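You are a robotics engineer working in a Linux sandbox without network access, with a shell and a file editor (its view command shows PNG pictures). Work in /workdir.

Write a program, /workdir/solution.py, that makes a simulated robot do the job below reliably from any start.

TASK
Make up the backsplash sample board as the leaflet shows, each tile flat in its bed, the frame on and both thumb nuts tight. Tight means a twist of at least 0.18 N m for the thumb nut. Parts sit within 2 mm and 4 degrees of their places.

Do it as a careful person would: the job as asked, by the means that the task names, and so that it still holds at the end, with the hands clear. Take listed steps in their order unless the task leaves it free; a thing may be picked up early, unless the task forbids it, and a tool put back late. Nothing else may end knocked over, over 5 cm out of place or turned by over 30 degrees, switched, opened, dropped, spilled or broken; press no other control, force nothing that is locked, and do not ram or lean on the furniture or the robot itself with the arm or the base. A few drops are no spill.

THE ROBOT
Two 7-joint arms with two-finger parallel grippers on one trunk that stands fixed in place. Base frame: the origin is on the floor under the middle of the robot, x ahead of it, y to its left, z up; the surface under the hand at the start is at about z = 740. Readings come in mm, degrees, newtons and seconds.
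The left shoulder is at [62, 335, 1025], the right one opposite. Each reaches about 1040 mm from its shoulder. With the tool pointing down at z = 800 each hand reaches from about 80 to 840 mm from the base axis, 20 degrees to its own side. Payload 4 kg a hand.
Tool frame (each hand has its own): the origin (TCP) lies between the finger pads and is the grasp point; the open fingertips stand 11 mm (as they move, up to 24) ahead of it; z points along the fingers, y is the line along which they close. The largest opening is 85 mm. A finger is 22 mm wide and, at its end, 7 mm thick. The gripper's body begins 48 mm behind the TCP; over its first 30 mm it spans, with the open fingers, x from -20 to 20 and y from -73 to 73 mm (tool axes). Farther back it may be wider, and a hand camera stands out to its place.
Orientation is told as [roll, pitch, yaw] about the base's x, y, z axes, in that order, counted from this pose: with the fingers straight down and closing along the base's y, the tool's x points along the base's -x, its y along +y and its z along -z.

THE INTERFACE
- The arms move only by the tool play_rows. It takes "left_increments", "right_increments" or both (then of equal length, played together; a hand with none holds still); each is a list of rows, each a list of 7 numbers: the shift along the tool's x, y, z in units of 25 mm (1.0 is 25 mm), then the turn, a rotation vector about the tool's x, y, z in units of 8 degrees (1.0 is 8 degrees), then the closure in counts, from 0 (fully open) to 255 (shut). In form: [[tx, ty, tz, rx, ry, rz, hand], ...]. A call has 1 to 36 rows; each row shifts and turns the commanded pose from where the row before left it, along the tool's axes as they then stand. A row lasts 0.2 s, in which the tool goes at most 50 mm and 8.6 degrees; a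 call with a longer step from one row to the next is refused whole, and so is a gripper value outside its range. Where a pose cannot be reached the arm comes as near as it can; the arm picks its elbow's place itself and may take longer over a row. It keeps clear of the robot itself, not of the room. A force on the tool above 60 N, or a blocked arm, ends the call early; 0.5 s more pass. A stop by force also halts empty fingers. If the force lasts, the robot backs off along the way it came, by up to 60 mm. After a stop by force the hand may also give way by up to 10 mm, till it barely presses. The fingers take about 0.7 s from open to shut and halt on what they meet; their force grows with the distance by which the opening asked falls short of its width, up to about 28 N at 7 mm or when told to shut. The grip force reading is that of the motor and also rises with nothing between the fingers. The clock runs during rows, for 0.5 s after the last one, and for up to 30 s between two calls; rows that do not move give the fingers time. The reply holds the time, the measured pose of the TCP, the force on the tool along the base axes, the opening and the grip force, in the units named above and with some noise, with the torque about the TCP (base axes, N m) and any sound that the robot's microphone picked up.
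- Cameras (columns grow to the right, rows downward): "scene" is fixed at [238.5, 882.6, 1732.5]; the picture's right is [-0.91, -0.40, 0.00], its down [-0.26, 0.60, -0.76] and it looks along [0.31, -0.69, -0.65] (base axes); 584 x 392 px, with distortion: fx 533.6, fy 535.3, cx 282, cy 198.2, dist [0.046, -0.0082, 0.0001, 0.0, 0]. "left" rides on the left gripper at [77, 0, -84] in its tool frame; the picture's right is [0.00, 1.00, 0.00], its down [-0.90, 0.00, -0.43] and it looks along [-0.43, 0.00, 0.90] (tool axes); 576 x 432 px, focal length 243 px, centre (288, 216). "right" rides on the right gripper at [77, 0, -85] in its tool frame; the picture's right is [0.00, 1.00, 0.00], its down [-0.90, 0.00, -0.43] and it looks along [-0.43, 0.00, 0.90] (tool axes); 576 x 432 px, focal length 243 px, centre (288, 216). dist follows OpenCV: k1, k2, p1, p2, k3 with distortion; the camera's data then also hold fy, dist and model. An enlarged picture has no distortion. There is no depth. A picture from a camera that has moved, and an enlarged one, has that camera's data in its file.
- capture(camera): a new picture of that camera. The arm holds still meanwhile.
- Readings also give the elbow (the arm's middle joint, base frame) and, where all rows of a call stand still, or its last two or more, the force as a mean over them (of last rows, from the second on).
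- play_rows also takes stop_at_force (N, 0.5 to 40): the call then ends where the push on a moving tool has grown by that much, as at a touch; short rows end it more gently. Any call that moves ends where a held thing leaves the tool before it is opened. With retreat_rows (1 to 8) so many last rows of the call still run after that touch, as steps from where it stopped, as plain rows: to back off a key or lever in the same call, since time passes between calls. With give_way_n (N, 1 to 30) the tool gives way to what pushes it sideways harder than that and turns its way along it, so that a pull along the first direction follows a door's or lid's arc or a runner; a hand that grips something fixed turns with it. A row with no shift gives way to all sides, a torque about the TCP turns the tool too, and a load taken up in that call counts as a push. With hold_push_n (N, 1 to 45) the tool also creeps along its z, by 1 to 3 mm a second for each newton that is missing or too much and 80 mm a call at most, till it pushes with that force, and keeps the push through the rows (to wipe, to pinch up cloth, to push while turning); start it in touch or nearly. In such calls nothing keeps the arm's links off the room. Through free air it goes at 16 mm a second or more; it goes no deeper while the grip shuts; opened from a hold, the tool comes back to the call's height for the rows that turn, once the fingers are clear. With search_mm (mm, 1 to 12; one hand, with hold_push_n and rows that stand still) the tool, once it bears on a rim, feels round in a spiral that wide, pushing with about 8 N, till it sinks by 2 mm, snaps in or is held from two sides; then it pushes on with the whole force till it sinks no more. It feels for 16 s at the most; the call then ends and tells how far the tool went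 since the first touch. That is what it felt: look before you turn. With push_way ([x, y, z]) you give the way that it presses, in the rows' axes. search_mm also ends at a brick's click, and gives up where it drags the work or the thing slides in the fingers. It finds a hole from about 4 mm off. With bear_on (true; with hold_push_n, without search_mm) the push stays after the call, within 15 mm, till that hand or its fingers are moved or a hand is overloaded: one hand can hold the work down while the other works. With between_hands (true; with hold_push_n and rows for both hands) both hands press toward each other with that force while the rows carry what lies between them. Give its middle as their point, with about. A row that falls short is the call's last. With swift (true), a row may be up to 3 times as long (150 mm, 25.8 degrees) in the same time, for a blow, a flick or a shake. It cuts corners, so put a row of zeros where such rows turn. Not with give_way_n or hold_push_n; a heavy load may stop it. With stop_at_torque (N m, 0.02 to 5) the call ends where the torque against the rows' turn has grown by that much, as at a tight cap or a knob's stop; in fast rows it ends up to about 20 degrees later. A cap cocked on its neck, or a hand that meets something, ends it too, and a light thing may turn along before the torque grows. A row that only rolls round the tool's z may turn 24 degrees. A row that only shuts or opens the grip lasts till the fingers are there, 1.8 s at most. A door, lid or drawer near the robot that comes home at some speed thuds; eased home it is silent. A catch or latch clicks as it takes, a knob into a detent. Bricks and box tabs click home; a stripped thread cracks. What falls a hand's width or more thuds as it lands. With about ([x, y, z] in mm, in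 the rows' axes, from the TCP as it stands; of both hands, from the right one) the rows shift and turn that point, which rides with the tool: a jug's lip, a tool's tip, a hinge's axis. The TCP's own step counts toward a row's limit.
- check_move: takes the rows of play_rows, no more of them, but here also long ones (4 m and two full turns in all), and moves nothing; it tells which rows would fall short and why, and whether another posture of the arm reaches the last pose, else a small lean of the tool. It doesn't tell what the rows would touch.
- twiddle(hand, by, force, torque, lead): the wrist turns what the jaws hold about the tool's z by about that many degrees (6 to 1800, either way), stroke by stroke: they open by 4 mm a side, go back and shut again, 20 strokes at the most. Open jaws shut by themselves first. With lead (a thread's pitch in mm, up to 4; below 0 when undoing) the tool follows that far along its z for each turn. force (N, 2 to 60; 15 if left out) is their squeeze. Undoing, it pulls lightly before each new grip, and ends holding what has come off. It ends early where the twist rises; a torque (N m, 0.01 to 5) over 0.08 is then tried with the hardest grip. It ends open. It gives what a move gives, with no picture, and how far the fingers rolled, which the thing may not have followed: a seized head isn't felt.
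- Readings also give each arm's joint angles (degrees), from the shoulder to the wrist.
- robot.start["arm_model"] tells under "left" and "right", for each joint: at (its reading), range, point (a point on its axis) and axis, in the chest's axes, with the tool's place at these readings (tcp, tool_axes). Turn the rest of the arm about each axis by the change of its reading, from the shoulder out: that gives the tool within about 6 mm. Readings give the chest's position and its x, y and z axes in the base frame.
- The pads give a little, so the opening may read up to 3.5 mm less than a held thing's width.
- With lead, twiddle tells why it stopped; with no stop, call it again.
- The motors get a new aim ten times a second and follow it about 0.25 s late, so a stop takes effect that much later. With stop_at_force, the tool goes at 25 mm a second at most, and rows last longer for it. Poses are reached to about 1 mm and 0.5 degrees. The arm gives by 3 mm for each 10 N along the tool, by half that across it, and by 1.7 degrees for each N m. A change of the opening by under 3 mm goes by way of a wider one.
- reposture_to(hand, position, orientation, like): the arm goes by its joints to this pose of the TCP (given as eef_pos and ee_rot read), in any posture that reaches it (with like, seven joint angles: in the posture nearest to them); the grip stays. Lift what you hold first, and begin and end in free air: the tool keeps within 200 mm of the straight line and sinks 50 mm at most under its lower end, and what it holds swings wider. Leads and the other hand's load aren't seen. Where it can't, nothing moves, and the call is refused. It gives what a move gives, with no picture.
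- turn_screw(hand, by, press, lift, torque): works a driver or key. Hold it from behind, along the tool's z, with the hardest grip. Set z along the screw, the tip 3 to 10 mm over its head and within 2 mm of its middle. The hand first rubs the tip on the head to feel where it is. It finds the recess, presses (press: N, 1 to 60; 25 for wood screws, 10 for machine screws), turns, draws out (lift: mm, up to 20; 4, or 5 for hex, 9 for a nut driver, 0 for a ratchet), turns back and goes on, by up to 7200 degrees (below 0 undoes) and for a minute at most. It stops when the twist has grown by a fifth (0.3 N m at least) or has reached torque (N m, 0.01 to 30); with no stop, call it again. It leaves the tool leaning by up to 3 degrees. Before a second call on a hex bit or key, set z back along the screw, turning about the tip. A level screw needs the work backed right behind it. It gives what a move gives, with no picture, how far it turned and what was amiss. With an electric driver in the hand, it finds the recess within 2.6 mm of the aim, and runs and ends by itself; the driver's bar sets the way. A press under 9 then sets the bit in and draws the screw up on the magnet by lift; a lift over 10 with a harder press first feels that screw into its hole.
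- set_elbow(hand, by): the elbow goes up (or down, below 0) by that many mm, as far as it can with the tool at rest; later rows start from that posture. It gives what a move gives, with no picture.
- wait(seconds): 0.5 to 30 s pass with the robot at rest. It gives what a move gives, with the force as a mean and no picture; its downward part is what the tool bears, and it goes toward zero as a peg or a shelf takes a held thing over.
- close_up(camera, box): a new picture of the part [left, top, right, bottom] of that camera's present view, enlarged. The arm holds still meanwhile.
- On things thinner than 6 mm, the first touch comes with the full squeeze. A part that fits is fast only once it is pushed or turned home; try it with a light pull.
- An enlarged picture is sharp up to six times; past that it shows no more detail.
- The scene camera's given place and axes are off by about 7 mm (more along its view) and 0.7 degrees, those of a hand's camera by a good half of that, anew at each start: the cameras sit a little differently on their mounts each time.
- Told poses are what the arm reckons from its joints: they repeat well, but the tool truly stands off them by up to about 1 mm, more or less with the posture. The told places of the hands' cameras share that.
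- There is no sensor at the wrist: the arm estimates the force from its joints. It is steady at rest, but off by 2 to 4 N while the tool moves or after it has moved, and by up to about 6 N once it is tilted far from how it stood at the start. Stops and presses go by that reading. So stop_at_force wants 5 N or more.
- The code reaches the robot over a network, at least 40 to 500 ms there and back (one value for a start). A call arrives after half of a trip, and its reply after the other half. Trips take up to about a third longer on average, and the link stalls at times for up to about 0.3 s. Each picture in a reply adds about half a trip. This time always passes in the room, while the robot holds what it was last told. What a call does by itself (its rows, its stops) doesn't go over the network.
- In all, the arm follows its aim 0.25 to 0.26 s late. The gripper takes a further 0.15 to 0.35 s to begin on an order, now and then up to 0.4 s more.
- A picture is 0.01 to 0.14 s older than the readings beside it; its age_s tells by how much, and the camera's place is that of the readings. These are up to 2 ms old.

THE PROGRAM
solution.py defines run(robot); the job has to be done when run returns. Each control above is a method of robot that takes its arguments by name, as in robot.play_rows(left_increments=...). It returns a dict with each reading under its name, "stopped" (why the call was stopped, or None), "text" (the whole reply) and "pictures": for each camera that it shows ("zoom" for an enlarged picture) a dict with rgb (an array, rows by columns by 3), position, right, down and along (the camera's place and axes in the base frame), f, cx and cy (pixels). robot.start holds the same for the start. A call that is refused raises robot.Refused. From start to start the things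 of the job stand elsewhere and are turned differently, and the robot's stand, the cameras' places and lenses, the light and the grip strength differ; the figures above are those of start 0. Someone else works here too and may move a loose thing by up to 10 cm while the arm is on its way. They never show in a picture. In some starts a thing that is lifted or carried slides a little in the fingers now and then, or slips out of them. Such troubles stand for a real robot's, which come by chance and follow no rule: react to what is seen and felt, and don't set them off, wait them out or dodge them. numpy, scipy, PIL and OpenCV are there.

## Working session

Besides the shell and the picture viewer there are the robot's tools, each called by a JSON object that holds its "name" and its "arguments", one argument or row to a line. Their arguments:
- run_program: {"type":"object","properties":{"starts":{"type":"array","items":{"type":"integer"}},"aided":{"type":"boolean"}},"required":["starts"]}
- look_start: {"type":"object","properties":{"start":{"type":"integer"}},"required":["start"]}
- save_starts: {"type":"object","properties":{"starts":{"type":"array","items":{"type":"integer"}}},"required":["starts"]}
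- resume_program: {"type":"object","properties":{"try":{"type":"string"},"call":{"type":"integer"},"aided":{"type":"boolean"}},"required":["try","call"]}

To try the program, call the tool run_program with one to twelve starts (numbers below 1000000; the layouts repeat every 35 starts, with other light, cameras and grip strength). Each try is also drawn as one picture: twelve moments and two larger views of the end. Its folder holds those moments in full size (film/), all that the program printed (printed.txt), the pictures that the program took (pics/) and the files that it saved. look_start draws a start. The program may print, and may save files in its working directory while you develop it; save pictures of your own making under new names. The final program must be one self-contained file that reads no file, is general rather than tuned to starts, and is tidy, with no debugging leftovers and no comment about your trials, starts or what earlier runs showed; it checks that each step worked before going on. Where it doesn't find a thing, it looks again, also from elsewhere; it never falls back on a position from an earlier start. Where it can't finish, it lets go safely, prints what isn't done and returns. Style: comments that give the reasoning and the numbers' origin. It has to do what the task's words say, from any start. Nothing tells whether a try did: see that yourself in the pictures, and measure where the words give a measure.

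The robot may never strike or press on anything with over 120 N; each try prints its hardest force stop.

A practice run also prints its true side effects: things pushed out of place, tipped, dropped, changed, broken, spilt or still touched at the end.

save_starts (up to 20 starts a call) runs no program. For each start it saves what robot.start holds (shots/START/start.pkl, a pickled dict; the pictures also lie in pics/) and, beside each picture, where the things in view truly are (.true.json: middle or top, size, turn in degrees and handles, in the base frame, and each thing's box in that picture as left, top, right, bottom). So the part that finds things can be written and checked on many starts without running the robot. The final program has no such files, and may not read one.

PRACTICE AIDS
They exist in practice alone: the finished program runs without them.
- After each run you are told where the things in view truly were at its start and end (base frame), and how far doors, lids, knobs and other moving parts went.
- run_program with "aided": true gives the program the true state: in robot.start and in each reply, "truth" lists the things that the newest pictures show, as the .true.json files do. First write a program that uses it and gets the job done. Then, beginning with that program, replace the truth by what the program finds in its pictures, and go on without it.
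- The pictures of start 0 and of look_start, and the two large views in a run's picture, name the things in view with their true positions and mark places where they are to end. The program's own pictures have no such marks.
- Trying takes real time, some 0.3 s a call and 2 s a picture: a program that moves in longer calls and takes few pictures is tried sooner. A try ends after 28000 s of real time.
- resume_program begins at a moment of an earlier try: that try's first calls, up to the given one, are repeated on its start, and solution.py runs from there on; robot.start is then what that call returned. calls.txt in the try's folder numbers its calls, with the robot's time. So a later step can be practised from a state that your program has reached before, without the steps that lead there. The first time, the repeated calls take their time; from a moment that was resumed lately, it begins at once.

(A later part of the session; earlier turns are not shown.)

```bash
cd /workdir; sed -n 1,420p src/f_job.py
```

```text
# ---------------------------------------------------------------- the job

TRAVEL = TABLE + 110  # TCP height at which the empty fingers clear the rack at the table's end (73 mm)
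HEADROOM = 10.0       # between a carried part and what it passes over
# How far the fingertips reach down a part's side: to just above the table, for a nut to well above the frame.
GRIP_DEPTHS = {"frame": 7.5, "nut": 9.5}
TILE_GRIP_DEPTH = 8.5
# How a part may lie in the fingers, as shifts and turns about the grip, each with the spread round it:
# as it was gripped, and slid downwards.
IN_HAND = {"frame": [((0, 0, -0.5, 0, 0, 0), (1.5, 1.2, 2.5, 2.5, 1, 0.7)), ((0, 0, -4, 0, 0, 0), (2, 1.2, 3, 4, 3, 1))],
           "nut": [((0, 0, -0.5, 0, 0, 0), (2, 1, 2, 1, 2, 0)), ((0, 0, -4, 0, 0, 0), (4, 1, 4, 2, 10, 0))],
           "tile": [((0, 0, -0.8, 0, 0, 0), (1.5, 1.2, 2.2, 1, 1.5, 0.8)), ((0, 0, -4, 0, 0, 0), (4, 1.2, 5, 2, 8, 1))]}
SHUT = 255
TIGHT = 0.3                # N m: the 0.18 asked for, and a margin for the arm's rough estimate
PITCH = 1.0                # of the M6 studs
MOST_TROUBLES, MOST_ACTIONS = 24, 140


def name_of(step):
    return f"{step[0]} at ({step[1]:g}, {step[2]:g})" if step != FRAME_STEP else "frame"


def spiral(middle, width, rocking):
    """Level tool poses that circle out to this width and return, rocking by so many degrees."""
    return [Pose(middle.p + heading(36 * k) * min(0.15 * k, width), rot_z(rocking * np.sin(0.9 * k)) @ middle.R)
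            for k in range(26)] + [middle]


class Job:
    def __init__(self, robot):
        self.robot = robot
        self.left, self.right = self.hands = [Hand(robot, "left"), Hand(robot, "right")]
        self.failures = (Trouble, robot.Refused)
        self.layout = Layout(self.hands)
        self.working = None    # the hand that is over the table; the other one is parked
        self.surveys = 0
        self.doubts = []
        self.astray = []       # parts that have dropped or were not laid well, at their last known poses
        self.done = []
        self.set_down = None   # the part that is at its place but not yet checked
        self.rechecks = []     # steps whose part was found almost home after a mishap
        self.tight = False     # whether the nut in work has taken the full twist

    @property
    def board(self):
        return self.layout.board

    def home(self, step):
        return self.board.pose @ home_of(step)

    @property
    def ahead(self):
        return [step for step in STEPS if step not in self.done]

    def takers(self, kind):
        """The hands that reach the place where the next part of this kind is to go."""
        return self.layout.reaching(self.home(next(step for step in self.ahead if step[0] == kind)).p)

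    # ------------------------------------------------------------ getting about

    def rise(self, hand):
        if hand.aim.p[2] < TRAVEL:
            hand.go(hand.aim.at(TRAVEL), step=25)
        hand.unroll()

    def park(self, hand):
        """Out to the hand's own side, in a posture that leaves the wrist its whole window."""
        self.rise(hand)
        rest = Pose([480, hand.side * 520, 1000], tool_axes(180))
        if hand is self.working:
            hand.go(Pose(rest.p, tool_axes(np.clip(yaw_and_lean(hand.aim.R)[0], 120, 240))))
            self.working = None
        hand.unwind(rest)

    def travel(self, hand, goal, opening=None):
        """Up, across and down."""
        if self.working not in (hand, None):
            self.park(self.working)
        self.working = hand
        self.rise(hand)
        if opening is not None:
            hand.closure = min(SHUT, counts(opening))
        hand.go(*([goal.at(TRAVEL)] if goal.p[2] < TRAVEL else []), goal)

    def over(self, hand, point, z, yaw, back=0.0):
        """An upright pose over a point, drawn in towards the shoulder as far as the reach at that height asks."""
        out = at_height(point - hand.shoulder, 0)
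        return Pose(at_height(point - unit(out) * (back + max(0.0, np.linalg.norm(out) - 650)), z), tool_axes(yaw))

    # ------------------------------------------------------------ looking

    def sweep(self):
        """Five overlapping pictures of the table; from one survey to the next they are taken from other places."""
        aside = (0, -70, 50)[self.surveys % 3]
        rounds = [(self.left, (-40, 240, 520)), (self.right, (-340, -650))]
        views = []
        for hand, places in sorted(rounds, key=lambda pair: pair[0] is not self.working):
            for y in np.add(places, aside):
                # At yaw 90 the camera is 77 mm to the right of the fingers; the lean turns it to the table's middle.
                self.travel(hand, Pose([675, y + 77, 1090], tool_axes(90, [0, -18, 0])), opening=85)
                views.append((hand, hand.look([[x, y + dy, TABLE] for x in (440, 1010) for dy in (-110, 300)])))
        return views

    def seek(self, lost, others):
        """Look closely, from two sides, for a part that has dropped."""
        hand = self.layout.reaching(lost.pose.p)[0]
        views = []
        for yaw in np.array([250 if self.surveys % 2 else 110, 180]):
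            # The camera comes to stand nearly over the spot.
            self.travel(hand, self.over(hand, lost.pose.p + 50 * heading(yaw), TABLE + 190, yaw), opening=85)
            views.append(hand.look(Thing("near", lost.pose.at(TABLE), lost.size + 160).outline()))
        return find_dropped(hand.look(), views, lost, others, self.doubts)

    def survey(self):
        """Find the board and the loose parts afresh."""
        layout = self.layout
        if not self.surveys:
            for hand in self.hands:
                self.park(hand)
        known, kinds = [], [step[0] for step in self.ahead]
        for lost in self.astray:
            others = [part for part in layout.parts if part not in self.astray] + known
            found = lost.kind in kinds and self.seek(lost, others + [Thing(step[0], self.home(step)) for step in self.done])
            if found:
                lost.pose = found.pose
                known.append(lost)
                kinds.remove(lost.kind)
        self.astray = [lost for lost in self.astray if not (lost in known and lost.on_table)]
        taken = self.sweep()
        self.surveys += 1
        views = [view for _, view in taken]
        # Nobody turns the board round, so once it is known only nearby yaws are tried.
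        yaws = np.arange(-42, 43, 3) + self.board.pose.yaw if self.board else range(0, 360, 3)
        shape = board_shape(self.done)
        score, pose = Plan(views, TABLE + shape.points[shape.on_top, 2].mean()).candidates(shape, yaws, 1)[0]
        if score < 0.5:
            raise Trouble("the board is not in sight")
        layout.board = Thing("board", pose.at(TABLE))
        for hand in self.hands:
            if hand.mount is MOUNT:
                self.calibrate(hand)
        for hand, view in taken:
            view.camera = view.tool @ hand.mount
        earlier = [part for part in layout.parts if part.on_table and part not in known + self.astray]
        layout.parts, top = find_parts(views, self.board, kinds, known, earlier, layout.outside, self.doubts)
        layout.add_table(top)

    def calibrate(self, hand):
        """The camera sits some millimetres off its given place; views of the ribs at three turns tell where."""
        views = []
        for yaw, back, height in ((90, 0, 170), (180, 0, 170), (270, 60, 210)):
            self.travel(hand, self.over(hand, self.board.pose.p, TABLE + height, yaw, back))
            views.append(hand.look())
        hand.mount, self.board.pose = fit_mount(views, self.board.pose)

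    def measure_board(self, hand, views, spread, loose=()):
        """Fit the board's pose. While ribs show, height and tilt are left free, to take up the camera's last error."""
        blocks = list(loose)
        for part in self.layout.parts:
            blocks += [] if part.on_table else part_blocks(part.kind, part.pose, 2)
        if hand.load:
            blocks += part_blocks(hand.load.kind, hand.pose @ hand.held, 1)
        step = self.ahead[0]
        spreads = (spread, spread, 0 if step == FRAME_STEP else 2, 0.3, 0.3, spread / 2)
        fit = locate(views, self.board.pose.at(TABLE - 0.3), board_shape(self.done), spreads, blocks)
        if fit.support < 0.45 or fit.count < 15:
            raise Trouble("the board is not where it was")
        if self.done and step in BEDS:
            # Laid tiles may lie anywhere within their play, so the ribs have the last word.
            fit = refine(views, fit.pose, board_shape(self.done, True), (0.25, 0.25, 0.4, 0.1, 0.1, 0.15), blocks)
        place = fit.pose @ home_of(step)
        self.board.pose = flat(place.p, place.yaw) @ home_of(step).inverse()

    def measure_load(self, hand, view):
        """Fit the part's pose in the fingers: as it was gripped, unless the edges clearly show that it has moved."""
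        kind = hand.load.kind
        grip = Pose(hand.gripped.inverse()([0, 0, tip_reach(hand.opening) - 3]))
        shape = SHAPES[kind].about(grip.p)
        fits = [locate([view], (view.tool @ hand.gripped @ grip).nudged(np.array(move, float)), shape, spread, held=True)
                for move, spread in IN_HAND.get(kind, IN_HAND["tile"])]
        fit = max(fits, key=lambda fit: fit.merit * (1.15 if fit is fits[0] else 1.0))
        if fit.support < 0.4:
            raise Trouble(f"the {kind} cannot be made out in the fingers")
        hand.held = view.tool.inverse() @ fit.pose @ grip.inverse()
        return fit

    def disproved(self, part):
        """Note that a supposed part is not there; then there may be no bare table under it either."""
        self.doubts.append(Thing(part.kind, part.pose))
        self.layout.top &= ~footprint(part, 20)
        return Trouble(f"the {part.kind} is not where it was seen")

    def examine(self, hand, part):
        """A close look at a loose part from where the hand is."""
        view, others = hand.look(np.r_[part.outline(15), part.outline(15, part.height)]), self.layout.around(part)
        part.upturned = False
        fit = locate_lying(view, part, others)
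        if part.kind == "nut":
            part.upturned = True
            other = locate_lying(view, part, others)
            part.upturned = other.support > fit.support + 0.05
            fit = other if part.upturned else fit
        if fit.support < 0.55:
            raise self.disproved(part)
        part.pose = fit.pose

    def approach(self, hand, part, goal, opening):
        """Come down over a part and examine it; gently, since the survey may have mistaken something taller for it."""
        self.travel(hand, goal.at(max(goal.p[2], TRAVEL)), opening)
        if hand.play(hand.waypoints(hand.aim, hand.drawn_in(goal), 5, ease=False), stop_at_force=12):
            raise self.disproved(part)
        self.examine(hand, part)

    # ------------------------------------------------------------ handling one part

    def close_on(self, hand, kind, width):
        hand.grip(SHUT)
        self.check_grip(hand, kind, width)

    @staticmethod
    def check_grip(hand, kind, width):
        # The pads give by up to 3.5 mm.
        if not width - 5 < hand.opening < width + 3:
            raise Trouble(f"the {kind} is not in the fingers")

    def pick(self, hand, part, grip, yaw=None):
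        """Grip a part, square to its face; yaw tells which way round the wrist is to be."""
        def tool():
            place = part.pose @ grip
            return Pose(place.p, place.turned(180 * (abs(wrap(place.yaw - yaw)) > 90)).R @ TOOL_DOWN)

        yaw = yaw or wrist_yaws((part.pose @ grip).yaw)[0]
        above = Pose(tool().p + UP * (110 if part.kind == "frame" else 65), tool_axes(yaw))
        self.approach(hand, part, above, part.width + 2 * SPARE)
        if part.kind == "nut":
            # A nut is round, so its axes are taken to be those of the grip.
            part.pose, grip = part.pose @ grip, Pose([0, 0, 0])
        goal, tip, normal = tool(), tip_reach(hand.opening), part.pose.R[:, 2]
        depth = GRIP_DEPTHS.get(part.kind, TILE_GRIP_DEPTH)
        final = goal.shifted(normal * (part.height - depth + tip_reach(part.width)))
        hand.go(final.shifted(15 * normal), step=20)
        hand.settle(final.shifted(15 * normal), 0.5)
        if part.on_table:
            # The fingertips feel for the table, so that the grip gets its true depth.
            clear = hand.feel(TABLE + tip - 7, expected=TABLE + tip + 2.5) and hand.tips < TABLE + 4.5
            if clear:
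                hand.level()
        else:
            # What the part has dropped on may stop the fingers early; a grip 3 mm deep is the least that holds.
            hand.feel(final.p[2], along=normal)
            short = (hand.pose.p - final.p) @ normal
            clear, final = short < depth - 3, final.shifted((short + 0.3) * normal)
        if not clear:
            self.layout.cramped.append(goal.p)
            raise Trouble(f"the fingers did not come down beside the {part.kind}")
        hand.play([hand.aim.shifted(normal * ((final.p - hand.aim.p) @ normal))])
        hand.settle(final, 0.4, 2)
        self.close_on(hand, part.kind, part.width)
        hand.load = part
        hand.gripped = hand.held = final.at(hand.pose.p[2]).inverse() @ part.pose
        self.layout.parts.remove(part)
        self.astray = [lost for lost in self.astray if lost.kind != part.kind or gap_xy(lost.pose.p, part.pose.p) > 100]

    def tool_for(self, hand, place):
        """The tool pose that puts the load at place, either way round, with the least turn that the arm allows."""
        def cost(tool):
            yaw = yaw_and_lean(tool.R)[0]
            return (abs(yaw - yaw_and_lean(hand.aim.R)[0]) + 50 * max(0.0, abs(yaw - 180) - WINDOW)
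                    + 50 * max(0.0, gap_xy(tool.p, hand.shoulder) - REACH))

        if hand.load.kind == "nut":
            place = flat(place.p, (hand.aim @ hand.held).yaw)
        return min((place.turned(turn) @ hand.held.inverse() for turn in (0, 180)), key=cost)

    def ground_under(self, load):
        """The height of what lies under a carried part or close to it; on the table that may be a nut."""
        deck = home_of(STEPS[-1]).p[2] if FRAME_STEP in self.done else BEARER
        obstacles = [(self.board, TABLE + deck)] + [(part, part.top) for part in self.layout.parts]
        for step in STEPS[-2:]:
            obstacles.append((Thing("stud", self.home(step), SIZES["nut"] if step in self.done else (6, 6)), TABLE + STUD + 2))
        reach = Thing("reach", load.pose, load.size + [0, 2 * FINGER_THICK])
        return max([TABLE + HEIGHTS["nut"]] + [top for thing, top in obstacles if reach.gap(thing) < 10])

    def route(self, hand, stops):
        """The rows that lead through these tool poses, each no higher than what the load passes asks."""
        kind = hand.load.kind
        way = stops[:1] + [pose for a, b in zip(stops, stops[1:])
                           for pose in hand.waypoints(a, b, 20, 5 if kind == "frame" else 7, ease=False)]
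        loads = [Thing(kind, pose @ hand.held) for pose in way]
        lifts = [self.ground_under(load) + HEADROOM - load.outline()[:, 2].min() for load in loads]
        # Heights are reached a row early and left a row late, at 8 mm a row.
        rows, heights = np.arange(len(way)), np.array([pose.p[2] for pose in way]) + lifts
        return [pose.at((heights - 8 * np.maximum(np.abs(rows - row) - 1, 0)).max()) for row, pose in enumerate(way)]

    def carry(self, hand, goal):
        """Bring the tool over goal by a low way, round the studs if it can: a load that slips has a short fall."""
        kind, start = hand.load.kind, hand.aim
        if kind == "frame":
            # The frame swings wide as it turns, so it first comes away from the leaflet.
            ways = [self.route(hand, [start, start.shifted([min(0.0, goal.p[0] - start.p[0]), 0, 0]), goal])]
        else:
            ways = [self.route(hand, [start, goal])]
            straight, aside = hand.waypoints(start, goal, 5, ease=False), np.cross(unit(goal.p - start.p), UP)
            bends = [straight[len(straight) * share // 4].shifted(aside * by) for share in (1, 2, 3) for by in (-80, -40, 40, 80)]
            ways += [self.route(hand, [start, bend, goal]) for bend in bends
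                     if in_reach(hand, bend.p) and self.layout.room[cell_of(bend.p)] > 25]
        way = min(ways, key=lambda way: sum((pose @ hand.held).p[2] - TABLE for pose in way))
        hand.go(way[0].at(max(way[0].p[2], start.p[2] + 5)), step=10)
        self.check_grip(hand, kind, hand.load.width)
        # The first and the last step are taken in halves, to spare the grip.
        halves = [a.nudged(a.offset_to(b) / 2) for a, b in ((hand.aim, way[1]), way[-2:])]
        hand.follow(halves[:1] + way[1:-1] + halves[1:] + way[-1:])
        self.check_grip(hand, kind, hand.load.width)

    def release(self, hand, spare=SPARE):
        hand.grip(max(0, counts(hand.opening + 2 * spare)))
        hand.load = None
        hand.go(hand.aim.raised(45), step=15)

    def lower(self, hand, place):
        """Carry the load to place and set it down by feel; tells whether it got all the way down."""
        goal = self.tool_for(hand, place)
        self.carry(hand, goal)
        hand.feel(goal.p[2] - 5, expected=goal.p[2] + 3, step=3)
        self.check_grip(hand, hand.load.kind, hand.load.width)
        # A part that has slid in the fingers meets the table early, but by less than a tile's thickness.
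        return hand.pose.p[2] < goal.p[2] + 8

    def put_down(self, hand, place):
        part = hand.load
        if not self.lower(hand, place):
            raise Trouble(f"something lies where the {part.kind} was to go")
        lying = hand.pose @ hand.held
        part.pose = flat(at_height(lying.p, TABLE), lying.yaw)
        self.release(hand)
        self.layout.parts.append(part)

    def transfer(self, hand, part, place):
        """Carry a part to another place on the table."""
        self.pick(hand, part, self.layout.free_grips(part, hand)[0])
        self.put_down(hand, place)

    def turn_over(self, hand):
        """Put down the upturned nut that the hand holds and right it, in two swings: on to its rim, on to its collar."""
        nut = hand.load
        place = self.layout.plan_swing(nut, hand)
        self.put_down(hand, place)
        self.travel(hand, Pose(nut.pose.p + UP * 65, tool_axes(place.yaw)))
        self.examine(hand, nut)

        def tool(lean, height, across):
            """The head's middle, at this height, lies 3.5 mm behind the tips and so far across the pads."""
            middle = Pose(at_height(nut.pose.p, TABLE + height), tool_axes(place.yaw)).nudged([0, 0, 0, 0, lean, 0])
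            return middle @ Pose([-across, 0, 3.5 - tip_reach(nut.width)])

        hand.go(tool(SWING[0], 45, -9))
        # The grip lies where the pads' low corners just clear the table. In between, the open fingers stay beside the
        # standing nut, so that it cannot roll away.
        for start, end, across in ((4.5, 13, -9), (13, 9.5, 1.7)):
            goal = tool(SWING[0], start, across)
            hand.go(goal.raised(5), step=10, turn=5)
            hand.settle(goal.raised(5), 0.5)
            if hand.feel(goal.p[2] - 5, expected=goal.p[2] + 2):
                hand.go(hand.aim.at(hand.pose.p[2] + 1.5))
            self.close_on(hand, "nut", nut.width)
            goal = tool(SWING[1], end, across)
            hand.go(hand.aim.raised(25), goal.raised(20), goal.raised(4), step=10, turn=5)
            hand.feel(goal.p[2] - 4, expected=goal.p[2] + 3)
            self.check_grip(hand, "nut", nut.width)
            hand.grip(counts(nut.width + 2 * SPARE))
            hand.go(goal.raised(6), tool(np.mean(SWING), 18, -3.5), step=10, turn=5)

    def slide(self, hand, part, shift):
        """Draw a part over the table, under the shut fingertips."""
        goal = part.pose.p + shift
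        back = [0, 0, -100 if part.kind == "frame" else -60, 0, 0, 0]
        self.approach(hand, part, pressing_pose(hand, part).nudged(back), 85)
        tool, shift = pressing_pose(hand, part), at_height(goal - part.pose.p, 0)
        hand.grip(SHUT)
        hand.go(tool.raised(10), step=15)
        if not hand.feel(tool.p[2] - 10, expected=tool.p[2] + 3):
            raise Trouble(f"the fingers did not meet the {part.kind}")
        # The outstretched arm yields 1 mm to 1.5 N, so this presses with some 9 N; rubber grips better than the table.
        start = hand.aim.at(hand.pose.p[2] - 6)
        hand.follow([start] + hand.waypoints(start, start.shifted(shift), 6))
        hand.go(tool.shifted(shift).raised(15), step=15)
        hand.closure = 0
        hand.go(tool.shifted(shift).nudged(back), step=15)
        part.pose = part.pose.shifted(shift)
        self.examine(hand, part)

    # ------------------------------------------------------------ making room and bringing things within reach

    def hand_over(self, part, hands):
        """The first hand puts a part where the others reach it too."""
        place, blockers = self.layout.plan_place(part, hands, hands, [])
        if blockers:
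            return self.clear_away(blockers, [Thing(part.kind, place, part.size + 10)])
        self.transfer(hands[0], part, place)

    def drag(self, part, keep_clear, depth=0):
        """Slide a part that lies too far or too cramped to be gripped."""
        takers = self.layout.reaching(part.pose.p) if part.kind == "frame" else self.takers(part.kind)
        try:
            hand, shift, blockers = self.layout.plan_slide(part, takers, keep_clear)
        except Trouble:
            self.doubts.append(part)
            raise
        if blockers:
            return self.clear_away(blockers, keep_clear + swept(part, shift), depth + 1)
        self.slide(hand, part, shift)

    def clear_away(self, blockers, keep_clear, depth=0):
        """Take one of the parts that lie in the way out of it, which may first need room made for it."""
        if depth > 4:
            raise Trouble("the parts are in each other's way")
        options = []
        for part in (part for part in blockers if part.kind != "frame"):
```

```bash
cd /workdir; sed -n 421,830p src/f_job.py
```

```text
            for hand in self.layout.able(part):
                with suppress(Trouble):
                    takers = self.takers(part.kind)
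                    place, others = self.layout.plan_place(part, [hand], takers, keep_clear)
                    options.append((len(others), hand not in takers, hand, part, place, others))
        if not options:
            return self.drag(blockers[0], keep_clear, depth)
        _, _, hand, part, place, others = min(options, key=lambda option: option[:2])
        if others:
            return self.clear_away(others, keep_clear + [Thing(part.kind, place, part.size + 10)], depth + 1)
        self.transfer(hand, part, place)

    def pull_board(self, shift):
        """Slide the board by the frame if that is on, by a bearer while the beds are empty, or else by a stud."""
        if FRAME_STEP in self.done:
            grips, width, tips, most = grips_on("frame"), BAR_WIDTH, BEARER + 1.5, 120
        elif self.done:
            # The board swivels about a stud, so it goes only a short way before the next look.
            grips, width, tips, most = [flat([x, 0, 0], 90) for x in (STUD_X, -STUD_X)], 6, BEARER + 2, 30
        else:
            grips, width, tips, most = [flat([x, y, 0], 90) for x in (STUD_X, -STUD_X) for y in (0, 35, -35)], 26, RIB + 0.8, 80
        shift = shift * min(1.0, most / np.linalg.norm(shift))

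        def cost(choice):
            """A pull in line with the middle, and from ahead of it, turns the board least."""
            hand, grip = choice
            point, lever = self.board.pose(grip.p), self.board.pose.R @ grip.p
            return (abs(np.cross(lever, unit(shift))[2]) - 0.3 * lever @ unit(shift)
                    + 1000 * (not in_reach(hand, point)) + 1000 * (not in_reach(hand, point + shift)))

        hand, grip = min(((hand, grip) for hand in self.hands for grip in grips), key=cost)
        if cost((hand, grip)) > 500:
            raise Trouble("the board cannot be reached")

        def tool():
            place = self.board.pose @ grip
            return Pose(at_height(place.p, TABLE + tips + tip_reach(width)), tool_axes(wrist_yaws(place.yaw)[0]))

        self.travel(hand, tool().at(TRAVEL), opening=width + 2 * SPARE + 2)
        self.measure_board(hand, [hand.look()], 10)
        goal = tool()
        hand.go(goal.raised(12), step=15)
        if hand.feel(goal.p[2]):
            hand.go(hand.aim.raised(0.8))
        self.close_on(hand, "board", width)
        stopped = hand.play(hand.waypoints(hand.aim, hand.aim.shifted(shift), 5))
        # The arm lags its aim by up to 12 mm against the friction; it would spring on when let go and catch the work.
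        hand.play([hand.pose] * 2)
        self.release(hand, 12)
        if stopped:
            raise Trouble(f"the {hand.name} arm {stopped}")
        self.survey()
        if self.done[-1:] == [FRAME_STEP]:
            # Nothing holds the frame down yet, so it is checked again.
            self.set_down = Thing("frame", self.home(self.done.pop()))

    # ------------------------------------------------------------ the leaflet's steps

    def hover(self, hand, step, height):
        """Hold the load at this height over its place and look at both. Returns the tool pose that puts it home.

        Load and board are measured with the same camera, so that errors of the arm and the camera cancel.
        """
        kind, goal = hand.load.kind, self.tool_for(hand, self.home(step))
        # The load is looked at while it is still out of line, so that its edges cannot be mistaken for the board's.
        if kind == "frame":
            self.carry(hand, goal.nudged([-30, 0, 0, 0, 0, 0]))
        else:
            self.carry(hand, Pose(goal.p, rot_z(np.copysign(20, 180 - yaw_and_lean(goal.R)[0])) @ goal.R))
        load = Thing(kind, hand.pose @ hand.held)
        self.measure_load(hand, hand.look(np.r_[load.outline(10, -8), load.outline(10, load.height)]))
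        for _ in range(3):
            hand.go(self.tool_for(hand, self.home(step).raised(height)), step=10)
            bed = Thing(kind, self.home(step))
            self.measure_board(hand, [hand.look()] + ([hand.look(bed.outline(20))] if step in BEDS else []), 8)
            # If much is left to correct, the correction is checked by another look.
            if np.abs(hand.aim.offset_to(self.tool_for(hand, self.home(step).raised(height)))).max() < 3:
                break
        self.check_grip(hand, kind, load.width)
        return self.tool_for(hand, self.home(step))

    def leave(self, hand, step):
        """From here on the load is no longer carried, but waits at its place to be checked."""
        self.set_down, hand.load = hand.load, None
        self.set_down.pose = self.home(step)

    def lay_tile(self, hand, step):
        goal = self.hover(hand, step, THICK + 7)
        # The joints are too narrow for a finger: the tips stay just above the neighbours and the tile drops home.
        tips = min(goal([x, 0, tip_reach(hand.opening)])[2] for x in (-FINGER_WIDTH / 2, FINGER_WIDTH / 2))
        goal = goal.raised(max(0.0, TABLE + FLOOR + THICK + 0.7 - tips))
        hand.go(goal, step=3)
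        hand.settle(goal, 0.15, 10)
        self.leave(hand, step)
        self.release(hand)

    def press(self, hand, point, yaw):
        """Touch a point with the shut fingertips; returns the height at which they bear."""
        tool = Pose(point + UP * tip_reach(0), tool_axes(yaw))
        # They come in above a tile that may have landed on top of its neighbours.
        above = tool.raised(THICK + 3)
        hand.closure = SHUT
        hand.go(above.at(max(hand.aim.p[2], above.p[2])), above, step=15)
        hand.feel(tool.p[2] - 7, expected=tool.p[2] + 1.5)
        return hand.tips

    def lies_flat(self, hand, step, yaw):
        """Press on both ends of a bed. A seated tile reads -1 to 0.4 mm; one on a rib at least 2.5, an empty bed -6."""
        half = (SIZES[step[0]][0] - FINGER_WIDTH - 4) / 2
        for x in (half, -half):
            # An end that is too far is pressed as near to it as the arm gets.
            line = self.home(step)([[x * share, 0, THICK] for share in (1, 0.7, 0.4, 0)])
            rise = self.press(hand, line[in_reach(hand, line, -15).argmax()], yaw) - (TABLE + FLOOR + THICK)
            hand.go(hand.aim.raised(THICK + 3), step=13)
            if not -4 < rise < 1.1:
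                return False
        return True

    def skim(self, hand, kind, home, yaw):
        """Pass the open fingers to and fro just above the laid tiles: what stands proud is pushed in over its bed."""
        opening = SIZES[kind][1] + 20
        tool = Pose(at_height(home.p, TABLE + FLOOR + THICK + 0.8 + tip_reach(opening)), tool_axes(yaw))
        hand.closure = counts(opening)
        hand.go(tool.at(max(hand.aim.p[2], tool.p[2] + 15)), tool.raised(15), step=15)
        if not hand.feel(tool.p[2]):
            hand.settle(tool)
            # Each finger goes 0.5 mm past the seated tile's edge, which makes up for the arm's lag.
            stops = [hand.aim.nudged([0, y, 0, 0, 0, 0]) for y in (0, 10.5, -10.5, 0)]
            hand.play([pose for a, b in zip(stops, stops[1:]) for pose in hand.waypoints(a, b, 1.5, ease=False)],
                      stop_at_force=15)

    def rub(self, hand, tile, home, width):
        """Draw the tile under the fingertips to its bed, then round in a spiral, so that it drops in."""
        middle = hand.aim.shifted(at_height(home.p - tile.p, 0))
        middle = Pose(middle.p, rot_z(wrap(home.yaw - tile.yaw, 180)) @ middle.R)
        rows = hand.waypoints(hand.aim, middle, 1.5, 2, ease=False) + spiral(middle, width, 1.5)
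        hand.play(rows[:36], hold_push_n=7)
        hand.aim = hand.pose

    def check_tile(self, step):
        """Look at the tile and press on both its ends; if it rides on a rib or a neighbour, coax it in."""
        kind, lying = step[0], self.set_down.pose
        # At best the hand that is there already, but one that has felt the table's height.
        hand = min(self.layout.reaching(self.home(step).p), key=lambda hand: (not hand.excess, hand is not self.working))
        yaw = min(wrist_yaws(self.board.pose.yaw), key=lambda yaw: abs(yaw - yaw_and_lean(hand.aim.R)[0]))
        for attempt in range(8):
            stand = Pose(self.home(step).p + UP * 80, tool_axes(yaw))
            if hand is self.working and gap_xy(hand.aim.p, stand.p) < 50:
                hand.go(hand.aim.raised(15), step=15)
                hand.closure = counts(60)
                hand.go(stand, step=25)
            else:
                self.travel(hand, stand, opening=60)
            views = [hand.look(), hand.look(Thing(kind, self.home(step)).outline(16, THICK))]
            self.measure_board(hand, views, 6, part_blocks(kind, lying, 2))
            # One picture leaves a tile's height open by some millimetres, so touch decides.
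            if self.lies_flat(hand, step, yaw):
                return hand.go(hand.aim.raised(30), step=20)
            home = self.home(step)
            fit = max((locate(views[1:], start, SHAPES[kind], (6, 6, 5, 12, 7, 7)) for start in (home.raised(2), lying)),
                      key=lambda fit: fit.merit)
            if fit.support < 0.55 and attempt:
                raise Trouble(f"the {kind} is not at its bed")
            if attempt % 2 == 0:
                self.skim(hand, kind, home, yaw)
                continue
            self.set_down.pose = lying = fit.pose
            if self.press(hand, lying([0, 0, THICK]), yaw + wrap(lying.yaw - yaw, 180)) < TABLE + FLOOR + THICK - 3:
                raise Trouble(f"the {kind}'s bed is empty")
            # The arm lags 1 to 2 mm behind its aim against the friction, so the spiral is wider than the play.
            self.rub(hand, lying, home, 2.3 + 0.25 * attempt)
        raise Trouble(f"the {kind} does not go down in its bed")

    def frame_grip(self, frame, hand):
        """A grip and tool yaw with which the hand can both pick up the frame and put it on."""
        for grip in self.layout.free_grips(frame, hand):
            for yaw in wrist_yaws(frame.pose.yaw):
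                for turn in (0, 180):
                    place = self.home(FRAME_STEP) @ flat([0, 0, 0], turn)
                    if in_reach(hand, place(grip.p)) and abs(wrap(yaw + place.yaw - frame.pose.yaw - 180)) <= WINDOW:
                        return grip, yaw
        return None

    def on_studs(self, frame):
        """Whether both holes of a frame at this pose are past the studs' pointed ends."""
        holes = np.abs((self.board.pose.inverse() @ frame)([[STUD_X, 0, 0], [-STUD_X, 0, 0]]))
        return holes[:, 2].max() < STUD - 5 and gap_xy(holes, [STUD_X, 0, 0]).max() < 6

    def put_frame(self, hand, step):
        tips = STUD - BEARER
        goal = self.hover(hand, step, tips + 8)
        hand.go(goal.raised(tips + 2), step=4)
        hand.settle(goal.raised(tips + 2), 0.2, 6)
        # With the frame resting lightly on the studs' pointed ends, a small spiral lets each hole find its stud.
        low = hand.aim.raised(-6)
        hand.follow(hand.waypoints(hand.aim, low, 2, ease=False) + spiral(low, 2.5, 0.8))
        hand.feel(goal.p[2] - 2)
        self.check_grip(hand, "frame", BAR_WIDTH)
        self.leave(hand, step)
        self.release(hand)

    def check_frame(self, step):
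        """See that the frame lies on its bearers, and press it down where it has caught on a stud."""
        frame = self.set_down
        for _ in range(4):
            hand = self.working or self.layout.reaching(self.board.pose.p)[0]
            self.travel(hand, self.over(hand, self.board.pose.p, TABLE + 170, 180), opening=85)
            views = [hand.look()]
            self.measure_board(hand, views, 8, part_blocks("frame", frame.pose, 3))
            home = self.home(step)
            fit = max((locate(views, start, SHAPES["frame"], (4, 4, 5, 3, 2, 2)) for start in (home.raised(2), frame.pose)),
                      key=lambda fit: fit.merit)
            if fit.support < 0.65 or not self.on_studs(fit.pose):
                raise Trouble("the frame is not on the studs")
            frame.pose = fit.pose
            spots = fit.pose([[x, y, frame.height] for x in (-100, 0, 100) for y in (BAR_Y, -BAR_Y)])
            rises = spots[:, 2] - home.p[2] - frame.height
            if rises.max() < 2.5:
                return
            reached = [any(in_reach(hand, spot) for hand in self.hands) for spot in spots]
            spot = spots[np.where(reached, rises, -np.inf).argmax()]
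            hand = self.layout.reaching(spot)[0]
            self.travel(hand, Pose(at_height(spot, TRAVEL), tool_axes(180)), opening=0)
            self.press(hand, spot, 180)
            hand.feel(TABLE + BEARER + frame.height + tip_reach(0) - 3)
        raise Trouble("the frame does not go down on its bearers")

    def put_nut(self, hand, step):
        self.tight = False
        tip = STUD - home_of(step).p[2]
        for _ in range(3):
            goal = self.hover(hand, step, tip + 7).raised(tip)
            hand.go(goal.raised(2), step=4)
            hand.settle(goal.raised(2), 0.25, 6)
            hand.feel(goal.p[2] - 12, step=1)
            # On the stud's pointed end the nut sinks some 4 mm before the thread stops it.
            if hand.pose.p[2] > goal.p[2] - 2:
                hand.play([hand.aim] * 3, hold_push_n=8, search_mm=3)
                hand.aim = hand.pose
            self.check_grip(hand, "nut", hand.load.width)
            if hand.pose.p[2] < goal.p[2] - 2:
                self.leave(hand, step)
                return self.screw(hand)
        raise Trouble("the nut does not go on the stud")

    def screw(self, hand):
        """Run the nut in the jaws down: some 7 turns, of which a call makes up to 3."""
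        for _ in range(6):
            hand.reading = self.robot.twiddle(hand=hand.name, by=1800, force=15, torque=TIGHT, lead=PITCH)
            stopped = hand.reading["stopped"]
            if stopped:
                self.tight = "rose to the torque" in stopped
                break
        hand.aim, hand.closure = hand.pose, counts(40)
        hand.go(hand.aim.raised(45), step=12)

    def check_nut(self, step):
        """A nut is done when it has taken the twist and is seen to lie on the frame; a cocked one stops higher."""
        hand = self.layout.reaching(self.home(step).p)[0]
        hand = self.working if self.working in self.layout.reaching(self.home(step).p) else hand
        for _ in range(3):
            self.travel(hand, Pose(self.home(step).p + UP * 70, tool_axes(180)), opening=40)
            nut = Thing("nut", self.home(step))
            views = [hand.look(), hand.look(np.r_[nut.outline(12), nut.outline(12, 26)])]
            self.measure_board(hand, views[:1], 8, part_blocks("nut", self.home(step).raised(5), 6))
            fit = locate(views[1:], self.home(step).raised(4), SHAPES["nut"], (1, 1, 8, 4, 4, 0))
            if fit.support < 0.5:
                raise Trouble("the nut is not on the stud")
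            rise = fit.pose.p[2] - self.home(step).p[2]
            if self.tight and rise < 2:
                return
            goal = Pose(self.home(step).p + UP * (max(rise, 0) + nut.height - GRIP_DEPTHS["nut"] + tip_reach(26)), tool_axes(180))
            hand.go(goal.raised(12), step=15)
            hand.settle(goal.raised(12))
            hand.feel(goal.p[2])
            if self.tight:
                hand.reading = self.robot.twiddle(hand=hand.name, by=-360, force=25, lead=-PITCH)
            self.screw(hand)
        raise Trouble("the nut does not run down")

    # ------------------------------------------------------------ the loop

    def advance(self, step):
        """Do the one thing that the step needs next."""
        kind, layout = step[0], self.layout
        put, check = {"frame": (self.put_frame, self.check_frame),
                      "nut": (self.put_nut, self.check_nut)}.get(kind, (self.lay_tile, self.check_tile))
        if self.set_down:
            check(step)
            self.done.append(step)
            self.astray = [lost for lost in self.astray if lost is not self.set_down]
            kinds = [ahead[0] for ahead in self.ahead]
            layout.parts = [part for part in layout.parts if part is not self.set_down and part.kind in kinds]
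            self.set_down = None
            return
        strays = [part for part in layout.parts if not part.on_table and part.kind != kind]
        if strays:
            return self.clear_away(strays, [])
        # The studs need not be within reach until the frame is on and the table has emptied.
        shift, blockers = layout.plan_board([ahead for ahead in self.ahead if (ahead[0] == "nut") == (kind == "nut")])
        if blockers:
            return self.clear_away(blockers, swept(self.board, shift))
        if shift is not None:
            return self.pull_board(shift)
        parts = [part for part in layout.parts if part.kind == kind]
        if not parts:
            # Perhaps the true one has been doubted.
            self.doubts = [doubt for doubt in self.doubts if doubt.kind != kind]
            raise Trouble(f"no {kind} is in sight")
        if kind == "frame":
            part, hand = parts[0], self.layout.reaching(parts[0].pose.p)[0]
            grip = self.frame_grip(part, hand)
            if not grip:
                return self.drag(part, [])
        else:
            takers = self.layout.reaching(self.home(step).p)
            # Of like parts, one that has dropped on the board comes first, then the one that is easiest to get.
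            part = min(parts, key=lambda part: (part.on_table, not self.layout.able(part), not set(self.layout.able(part)) & set(takers),
                                                gap_xy(part.pose.p, self.board.pose.p)))
            able = self.layout.able(part)
            if not able:
                return self.drag(part, [])
            if not set(able) & set(takers):
                return self.hand_over(part, able + takers)
            hand = next(hand for hand in takers if hand in able)
            grip = (min(layout.free_grips(part, hand), key=lambda grip: abs(wrap((part.pose @ grip).yaw, 180))),)
        self.pick(hand, part, *grip)
        if part.upturned:
            return self.turn_over(hand)
        put(hand, step)

    def let_go(self):
        """Put what is held back where it came from, or note where it fell, and lift the hand off the work."""
        hand = self.working
        if hand is None:
            return
        hand.aim, part = hand.pose, hand.load
        if part:
            with suppress(*self.failures):
                self.check_grip(hand, part.kind, part.width)
                try:
                    self.lower(hand, part.pose)
                except self.failures:
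                    self.check_grip(hand, part.kind, part.width)
                    hand.feel(TABLE + tip_reach(hand.opening))
            part.pose = hand.pose @ hand.held
            self.astray.append(part)
        if part or hand.aim.p[2] < TRAVEL - 1:
            self.release(hand)

    def recover(self):
        """Let go and look again. A part that has fallen almost home is checked there, and not picked up again."""
        if self.set_down and self.set_down not in self.astray:
            self.astray.append(self.set_down)
        self.set_down = None
        self.let_go()
        self.survey()
        if len(self.layout.parts) < len(self.ahead):
            self.survey()
        step = self.ahead[0]
        for part in self.layout.parts:
            if part.kind == step[0] and self.rechecks.count(step) < 2 and self.almost_home(part, step):
                self.rechecks.append(step)
                self.set_down = part

    def almost_home(self, part, step):
        if step == FRAME_STEP:
            return self.on_studs(part.pose)
        x, y, _ = np.abs(self.home(step).inverse()(part.pose.p))
        if part.kind == "nut":
            return max(x, y) < 3
        # A tile that lies along its bed with its middle in it can be drawn home.
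        return x < 0.4 * part.size[0] and y < 7 and abs(wrap(part.pose.yaw - self.board.pose.yaw, 180)) < 10

    def run(self):
        troubles, unsure = 0, True
        for _ in range(MOST_ACTIONS):
            if not self.ahead or troubles >= MOST_TROUBLES:
                break
            try:
                if unsure:
                    self.recover()
                    unsure = False
                self.advance(self.ahead[0])
            except self.failures as trouble:
                print(f"Working on the {name_of(self.ahead[0])}: {trouble}. Looking again.")
                troubles, unsure = troubles + 1, True
        with suppress(*self.failures):
            self.let_go()
        with suppress(*self.failures):
            self.park(self.working or self.left)
        if self.ahead:
            print("Not done: " + "; ".join(name_of(step) for step in self.ahead))
        else:
            print("The board is made up: ten tiles, the frame, both nuts tight.")


def run(robot):
    Job(robot).run()
```

```bash
cd /workdir; cat src/dev.py; cat ed.py
```

```text
# ======== development only: logging wrappers
import pickle, time, traceback, functools
LOG = open('log.txt', 'w')
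np.set_printoptions(suppress=True, linewidth=220)
DEV = dict(t=0, call=0, n=0, job=None, truth=None, ctx=[], views=[])
def log(*a): print(f"[{DEV['call']} {DEV['t']:.0f}s]" + ' ' * len(DEV['ctx']), *a, file=LOG, flush=True)
def P(p): return f'{np.round(p.p,1).tolist()} y{p.yaw:.1f} t{p.tilt:.1f}'
def show(x):
    if isinstance(x, Hand): return x.name
    if isinstance(x, Thing): return f'{x.kind}@{np.round(x.pose.p).astype(int).tolist()}/{x.pose.yaw:.0f}'
    if isinstance(x, Pose): return P(x)
    if isinstance(x, View): return f'v{x.n}'
    if isinstance(x, Block): return 'b'
    if isinstance(x, np.ndarray): return str(np.round(x, 1).tolist())
    if isinstance(x, (list, tuple)): return '[' + ','.join(show(v) for v in x[:4]) + ('..' if len(x) > 4 else '') + ']'
    if isinstance(x, float): return f'{x:.2f}'
    return str(x)
class Spy:
    def __init__(s, r): s.r = r; s.Refused = r.Refused; s.start = r.start
    def __getattr__(s, k):
        def f(**kw):
            out = getattr(s.r, k)(**kw); DEV['call'] += 1; DEV['t'] = out.get('time', DEV['t'])
            if 'truth' in out and k in ('capture', 'close_up'): DEV['truth'] = out['truth']
            if k in ('capture', 'close_up'): DEV['campos'] = list(out['pictures'].values())[0]['position']
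            extra = [l for l in out['text'].split('\n') if not l.startswith(('left_', 'right_', 'chest', 'time', 'stopped in', 'left joints', 'right joints'))] if k in ('play_rows', 'twiddle') else []
            if k == 'twiddle' or extra or (out.get('stopped') and 'changed by as much' not in out['stopped']):
                h = DEV['job'].working; n = h.name if h else 'left'
                log('!', k, out[n + '_eef_pos'], out[n + '_opening'], (out.get('stopped') or '')[:150], ' | '.join(extra)[:250])
            return out
        return f
def trace(cls, name, after=None):
    f = getattr(cls, name)
    def g(*a, **k):
        if after is None: log('>', name, *[show(x) for x in a[1:]])
        DEV['ctx'].append(name)
        try: r = f(*a, **k)
        except Trouble as t:
            if not hasattr(t, 'said'): t.said = 1; log('TROUBLE', t)
            raise
        finally: DEV['ctx'].pop()
        if after: after(r, *a)
        return r
    setattr(cls, name, g)
for n in 'survey pick transfer slide pull_board lay_tile check_tile put_frame check_frame put_nut check_nut screw let_go skim rub turn_over'.split(): trace(Job, n)
trace(Job, 'survey', lambda r, j: log('found', show(j.board), *[show(p) for p in j.layout.parts]))
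trace(Job, 'calibrate', lambda r, j, h: log('mount', h.name, np.round(MOUNT.offset_to(h.mount), 2), P(j.board.pose)))
trace(Job, 'press', lambda r, j, h, *a: log('press', round(r - 764, 2)))
trace(Job, 'pick', lambda r, j, h, p, *a: log('picked ground', round(h.excess, 2), 'o', h.opening, 'held', np.round(h.held.p, 2), 'j', h.reading[h.name + '_joint angles']))
trace(Hand, "settle", lambda r, h, goal, *a: a and a[0] < .3 and log("settled", np.round(goal.offset_to(h.pose), 2)))
trace(Job, "seek", lambda r, j, lost, *a: log("seek", show(lost), "->", r and P(r.pose), [(t["centre"], t["yaw"], t["tilt"]) for t in DEV["truth"] or [] if gap_xy(t["centre"], lost.pose.p) < 90 and t["size"][0] == lost.size[0]]))
trace(Hand, 'feel', lambda r, h, lowest, *a: DEV['ctx'][-1] in ('put_frame', 'put_nut', 'slide', 'pull_board', 'transfer', 'turn_over', 'skim') and log('feel', r, round(h.pose.p[2] - lowest, 1)))
_look = Hand.look
def look(h, *a):
    v = _look(h, *a); v.n = DEV['n']; DEV['n'] += 1; j = DEV['job']; T = lambda p: p and (p.p, p.R)
    d = dict(tag='/'.join(DEV['ctx']), hand=h.name, rgb=v.rgb, f=v.f, centre=v.centre, tool=T(v.tool), camera=T(v.camera), opening=v.opening, truth=DEV['truth'],
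             board=T(j.board and j.board.pose), done=list(j.done), load=h.load and h.load.kind, held=T(h.held), gripped=T(h.gripped), call=DEV['call'], told=v.tool.inverse()(DEV['campos']))
    d['rgb'] = cv2.imencode('.png', d['rgb'])[1]
    pickle.dump(d, open('views.pk', 'ab'))
    return v
Hand.look = look
_locate = locate
def locate(views, pose, shape, spread, blocks=(), held=False):
    f = _locate(views, pose, shape, spread, blocks, held)
    name = [k for k, s in {**SHAPES, 'upturned': UPTURNED_NUT}.items() if s.halves is shape.halves] or ['board']
    if not {'calibrate', 'seek', 'lean', 'measure_load'} & set(DEV['ctx']):
        log('fit', name[0], 'H' if held else '', show(views), spread[0], np.round(pose.offset_to(f.pose), 2), f's{f.support:.2f} n{f.count}')
    return f
def note_truth(r, j, step):
    if DEV['truth']:
        h = j.home(step).p; t = min([t for t in DEV['truth'] if 'board' not in t['name'] and ('frame' in t['name']) == (step[0] == 'frame')], key=lambda t: gap_xy(t['centre'], h))
        log('TRUTH', step, t['foot_top_z'], t['tilt'], np.round(np.array(t['centre'][:2]) - h[:2], 1))
for n in ('check_tile', 'check_frame', 'check_nut'): trace(Job, n, note_truth)
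trace(Job, 'measure_load', lambda r, j, h, v: log('load', show(v), h.load.kind, np.round(h.gripped.offset_to(h.held), 2), f's{r.support:.2f} n{r.count}'))
import random
INJECT = 0
_carry, _follow = Job.carry, Hand.follow
def carry(j, h, place):
    DEV['inject'] = random.random() < INJECT and 'let_go' not in DEV['ctx']; DEV['carrying'] = 1
    try: _carry(j, h, place)
    finally: DEV['inject'] = False
def follow(h, poses):
    if DEV.get('inject') and len(poses) > 8:
        DEV['inject'] = False; k = random.randrange(1, len(poses) - 3); way = [h.aim] + poses[:k + 3][-36:]
        rows = [np.r_[q[:3] / 25, q[3:] / 8].tolist() + [255] for q in (a.offset_to(b) for a, b in zip(way, way[1:]))]
        for r in rows[-4:]: r[6] = counts(h.opening + 6)
        h.reading = h.robot.play_rows(**{h.name + '_increments': rows}); h.aim = way[-1]; h.grip(255)
        log('INJECT drop', h.load.kind, P(h.pose @ h.held)); raise Trouble('injected drop')
    _follow(h, poses)
Job.carry, Hand.follow = carry, follow
def run(robot):
    DEV['job'] = job = Job(Spy(robot)); t0 = time.process_time()
    try: job.run()
    except Exception: log(traceback.format_exc()); print('CRASH', traceback.format_exc()[-400:])
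    log('END cpu', round(time.process_time() - t0))
_lean = locate_leaning
def locate_leaning(views, thing, reach):
    DEV['ctx'].append('lean'); f = _lean(views, thing, reach); DEV['ctx'].pop()
    log('lean', show(views), show(thing), P(f.pose), f's{f.support:.2f} n{f.count}'); return f
def sub(path, pairs):
    s=open(path).read()
    for a,b in pairs:
        if isinstance(a,tuple):
            i=s.index(a[0]); j=s.index(a[1],i) if a[1] else len(s); s=s[:i]+b+s[j:]
        else:
            assert s.count(a)==1,(a,s.count(a)); s=s.replace(a,b)
    open(path,'w').write(s)
```

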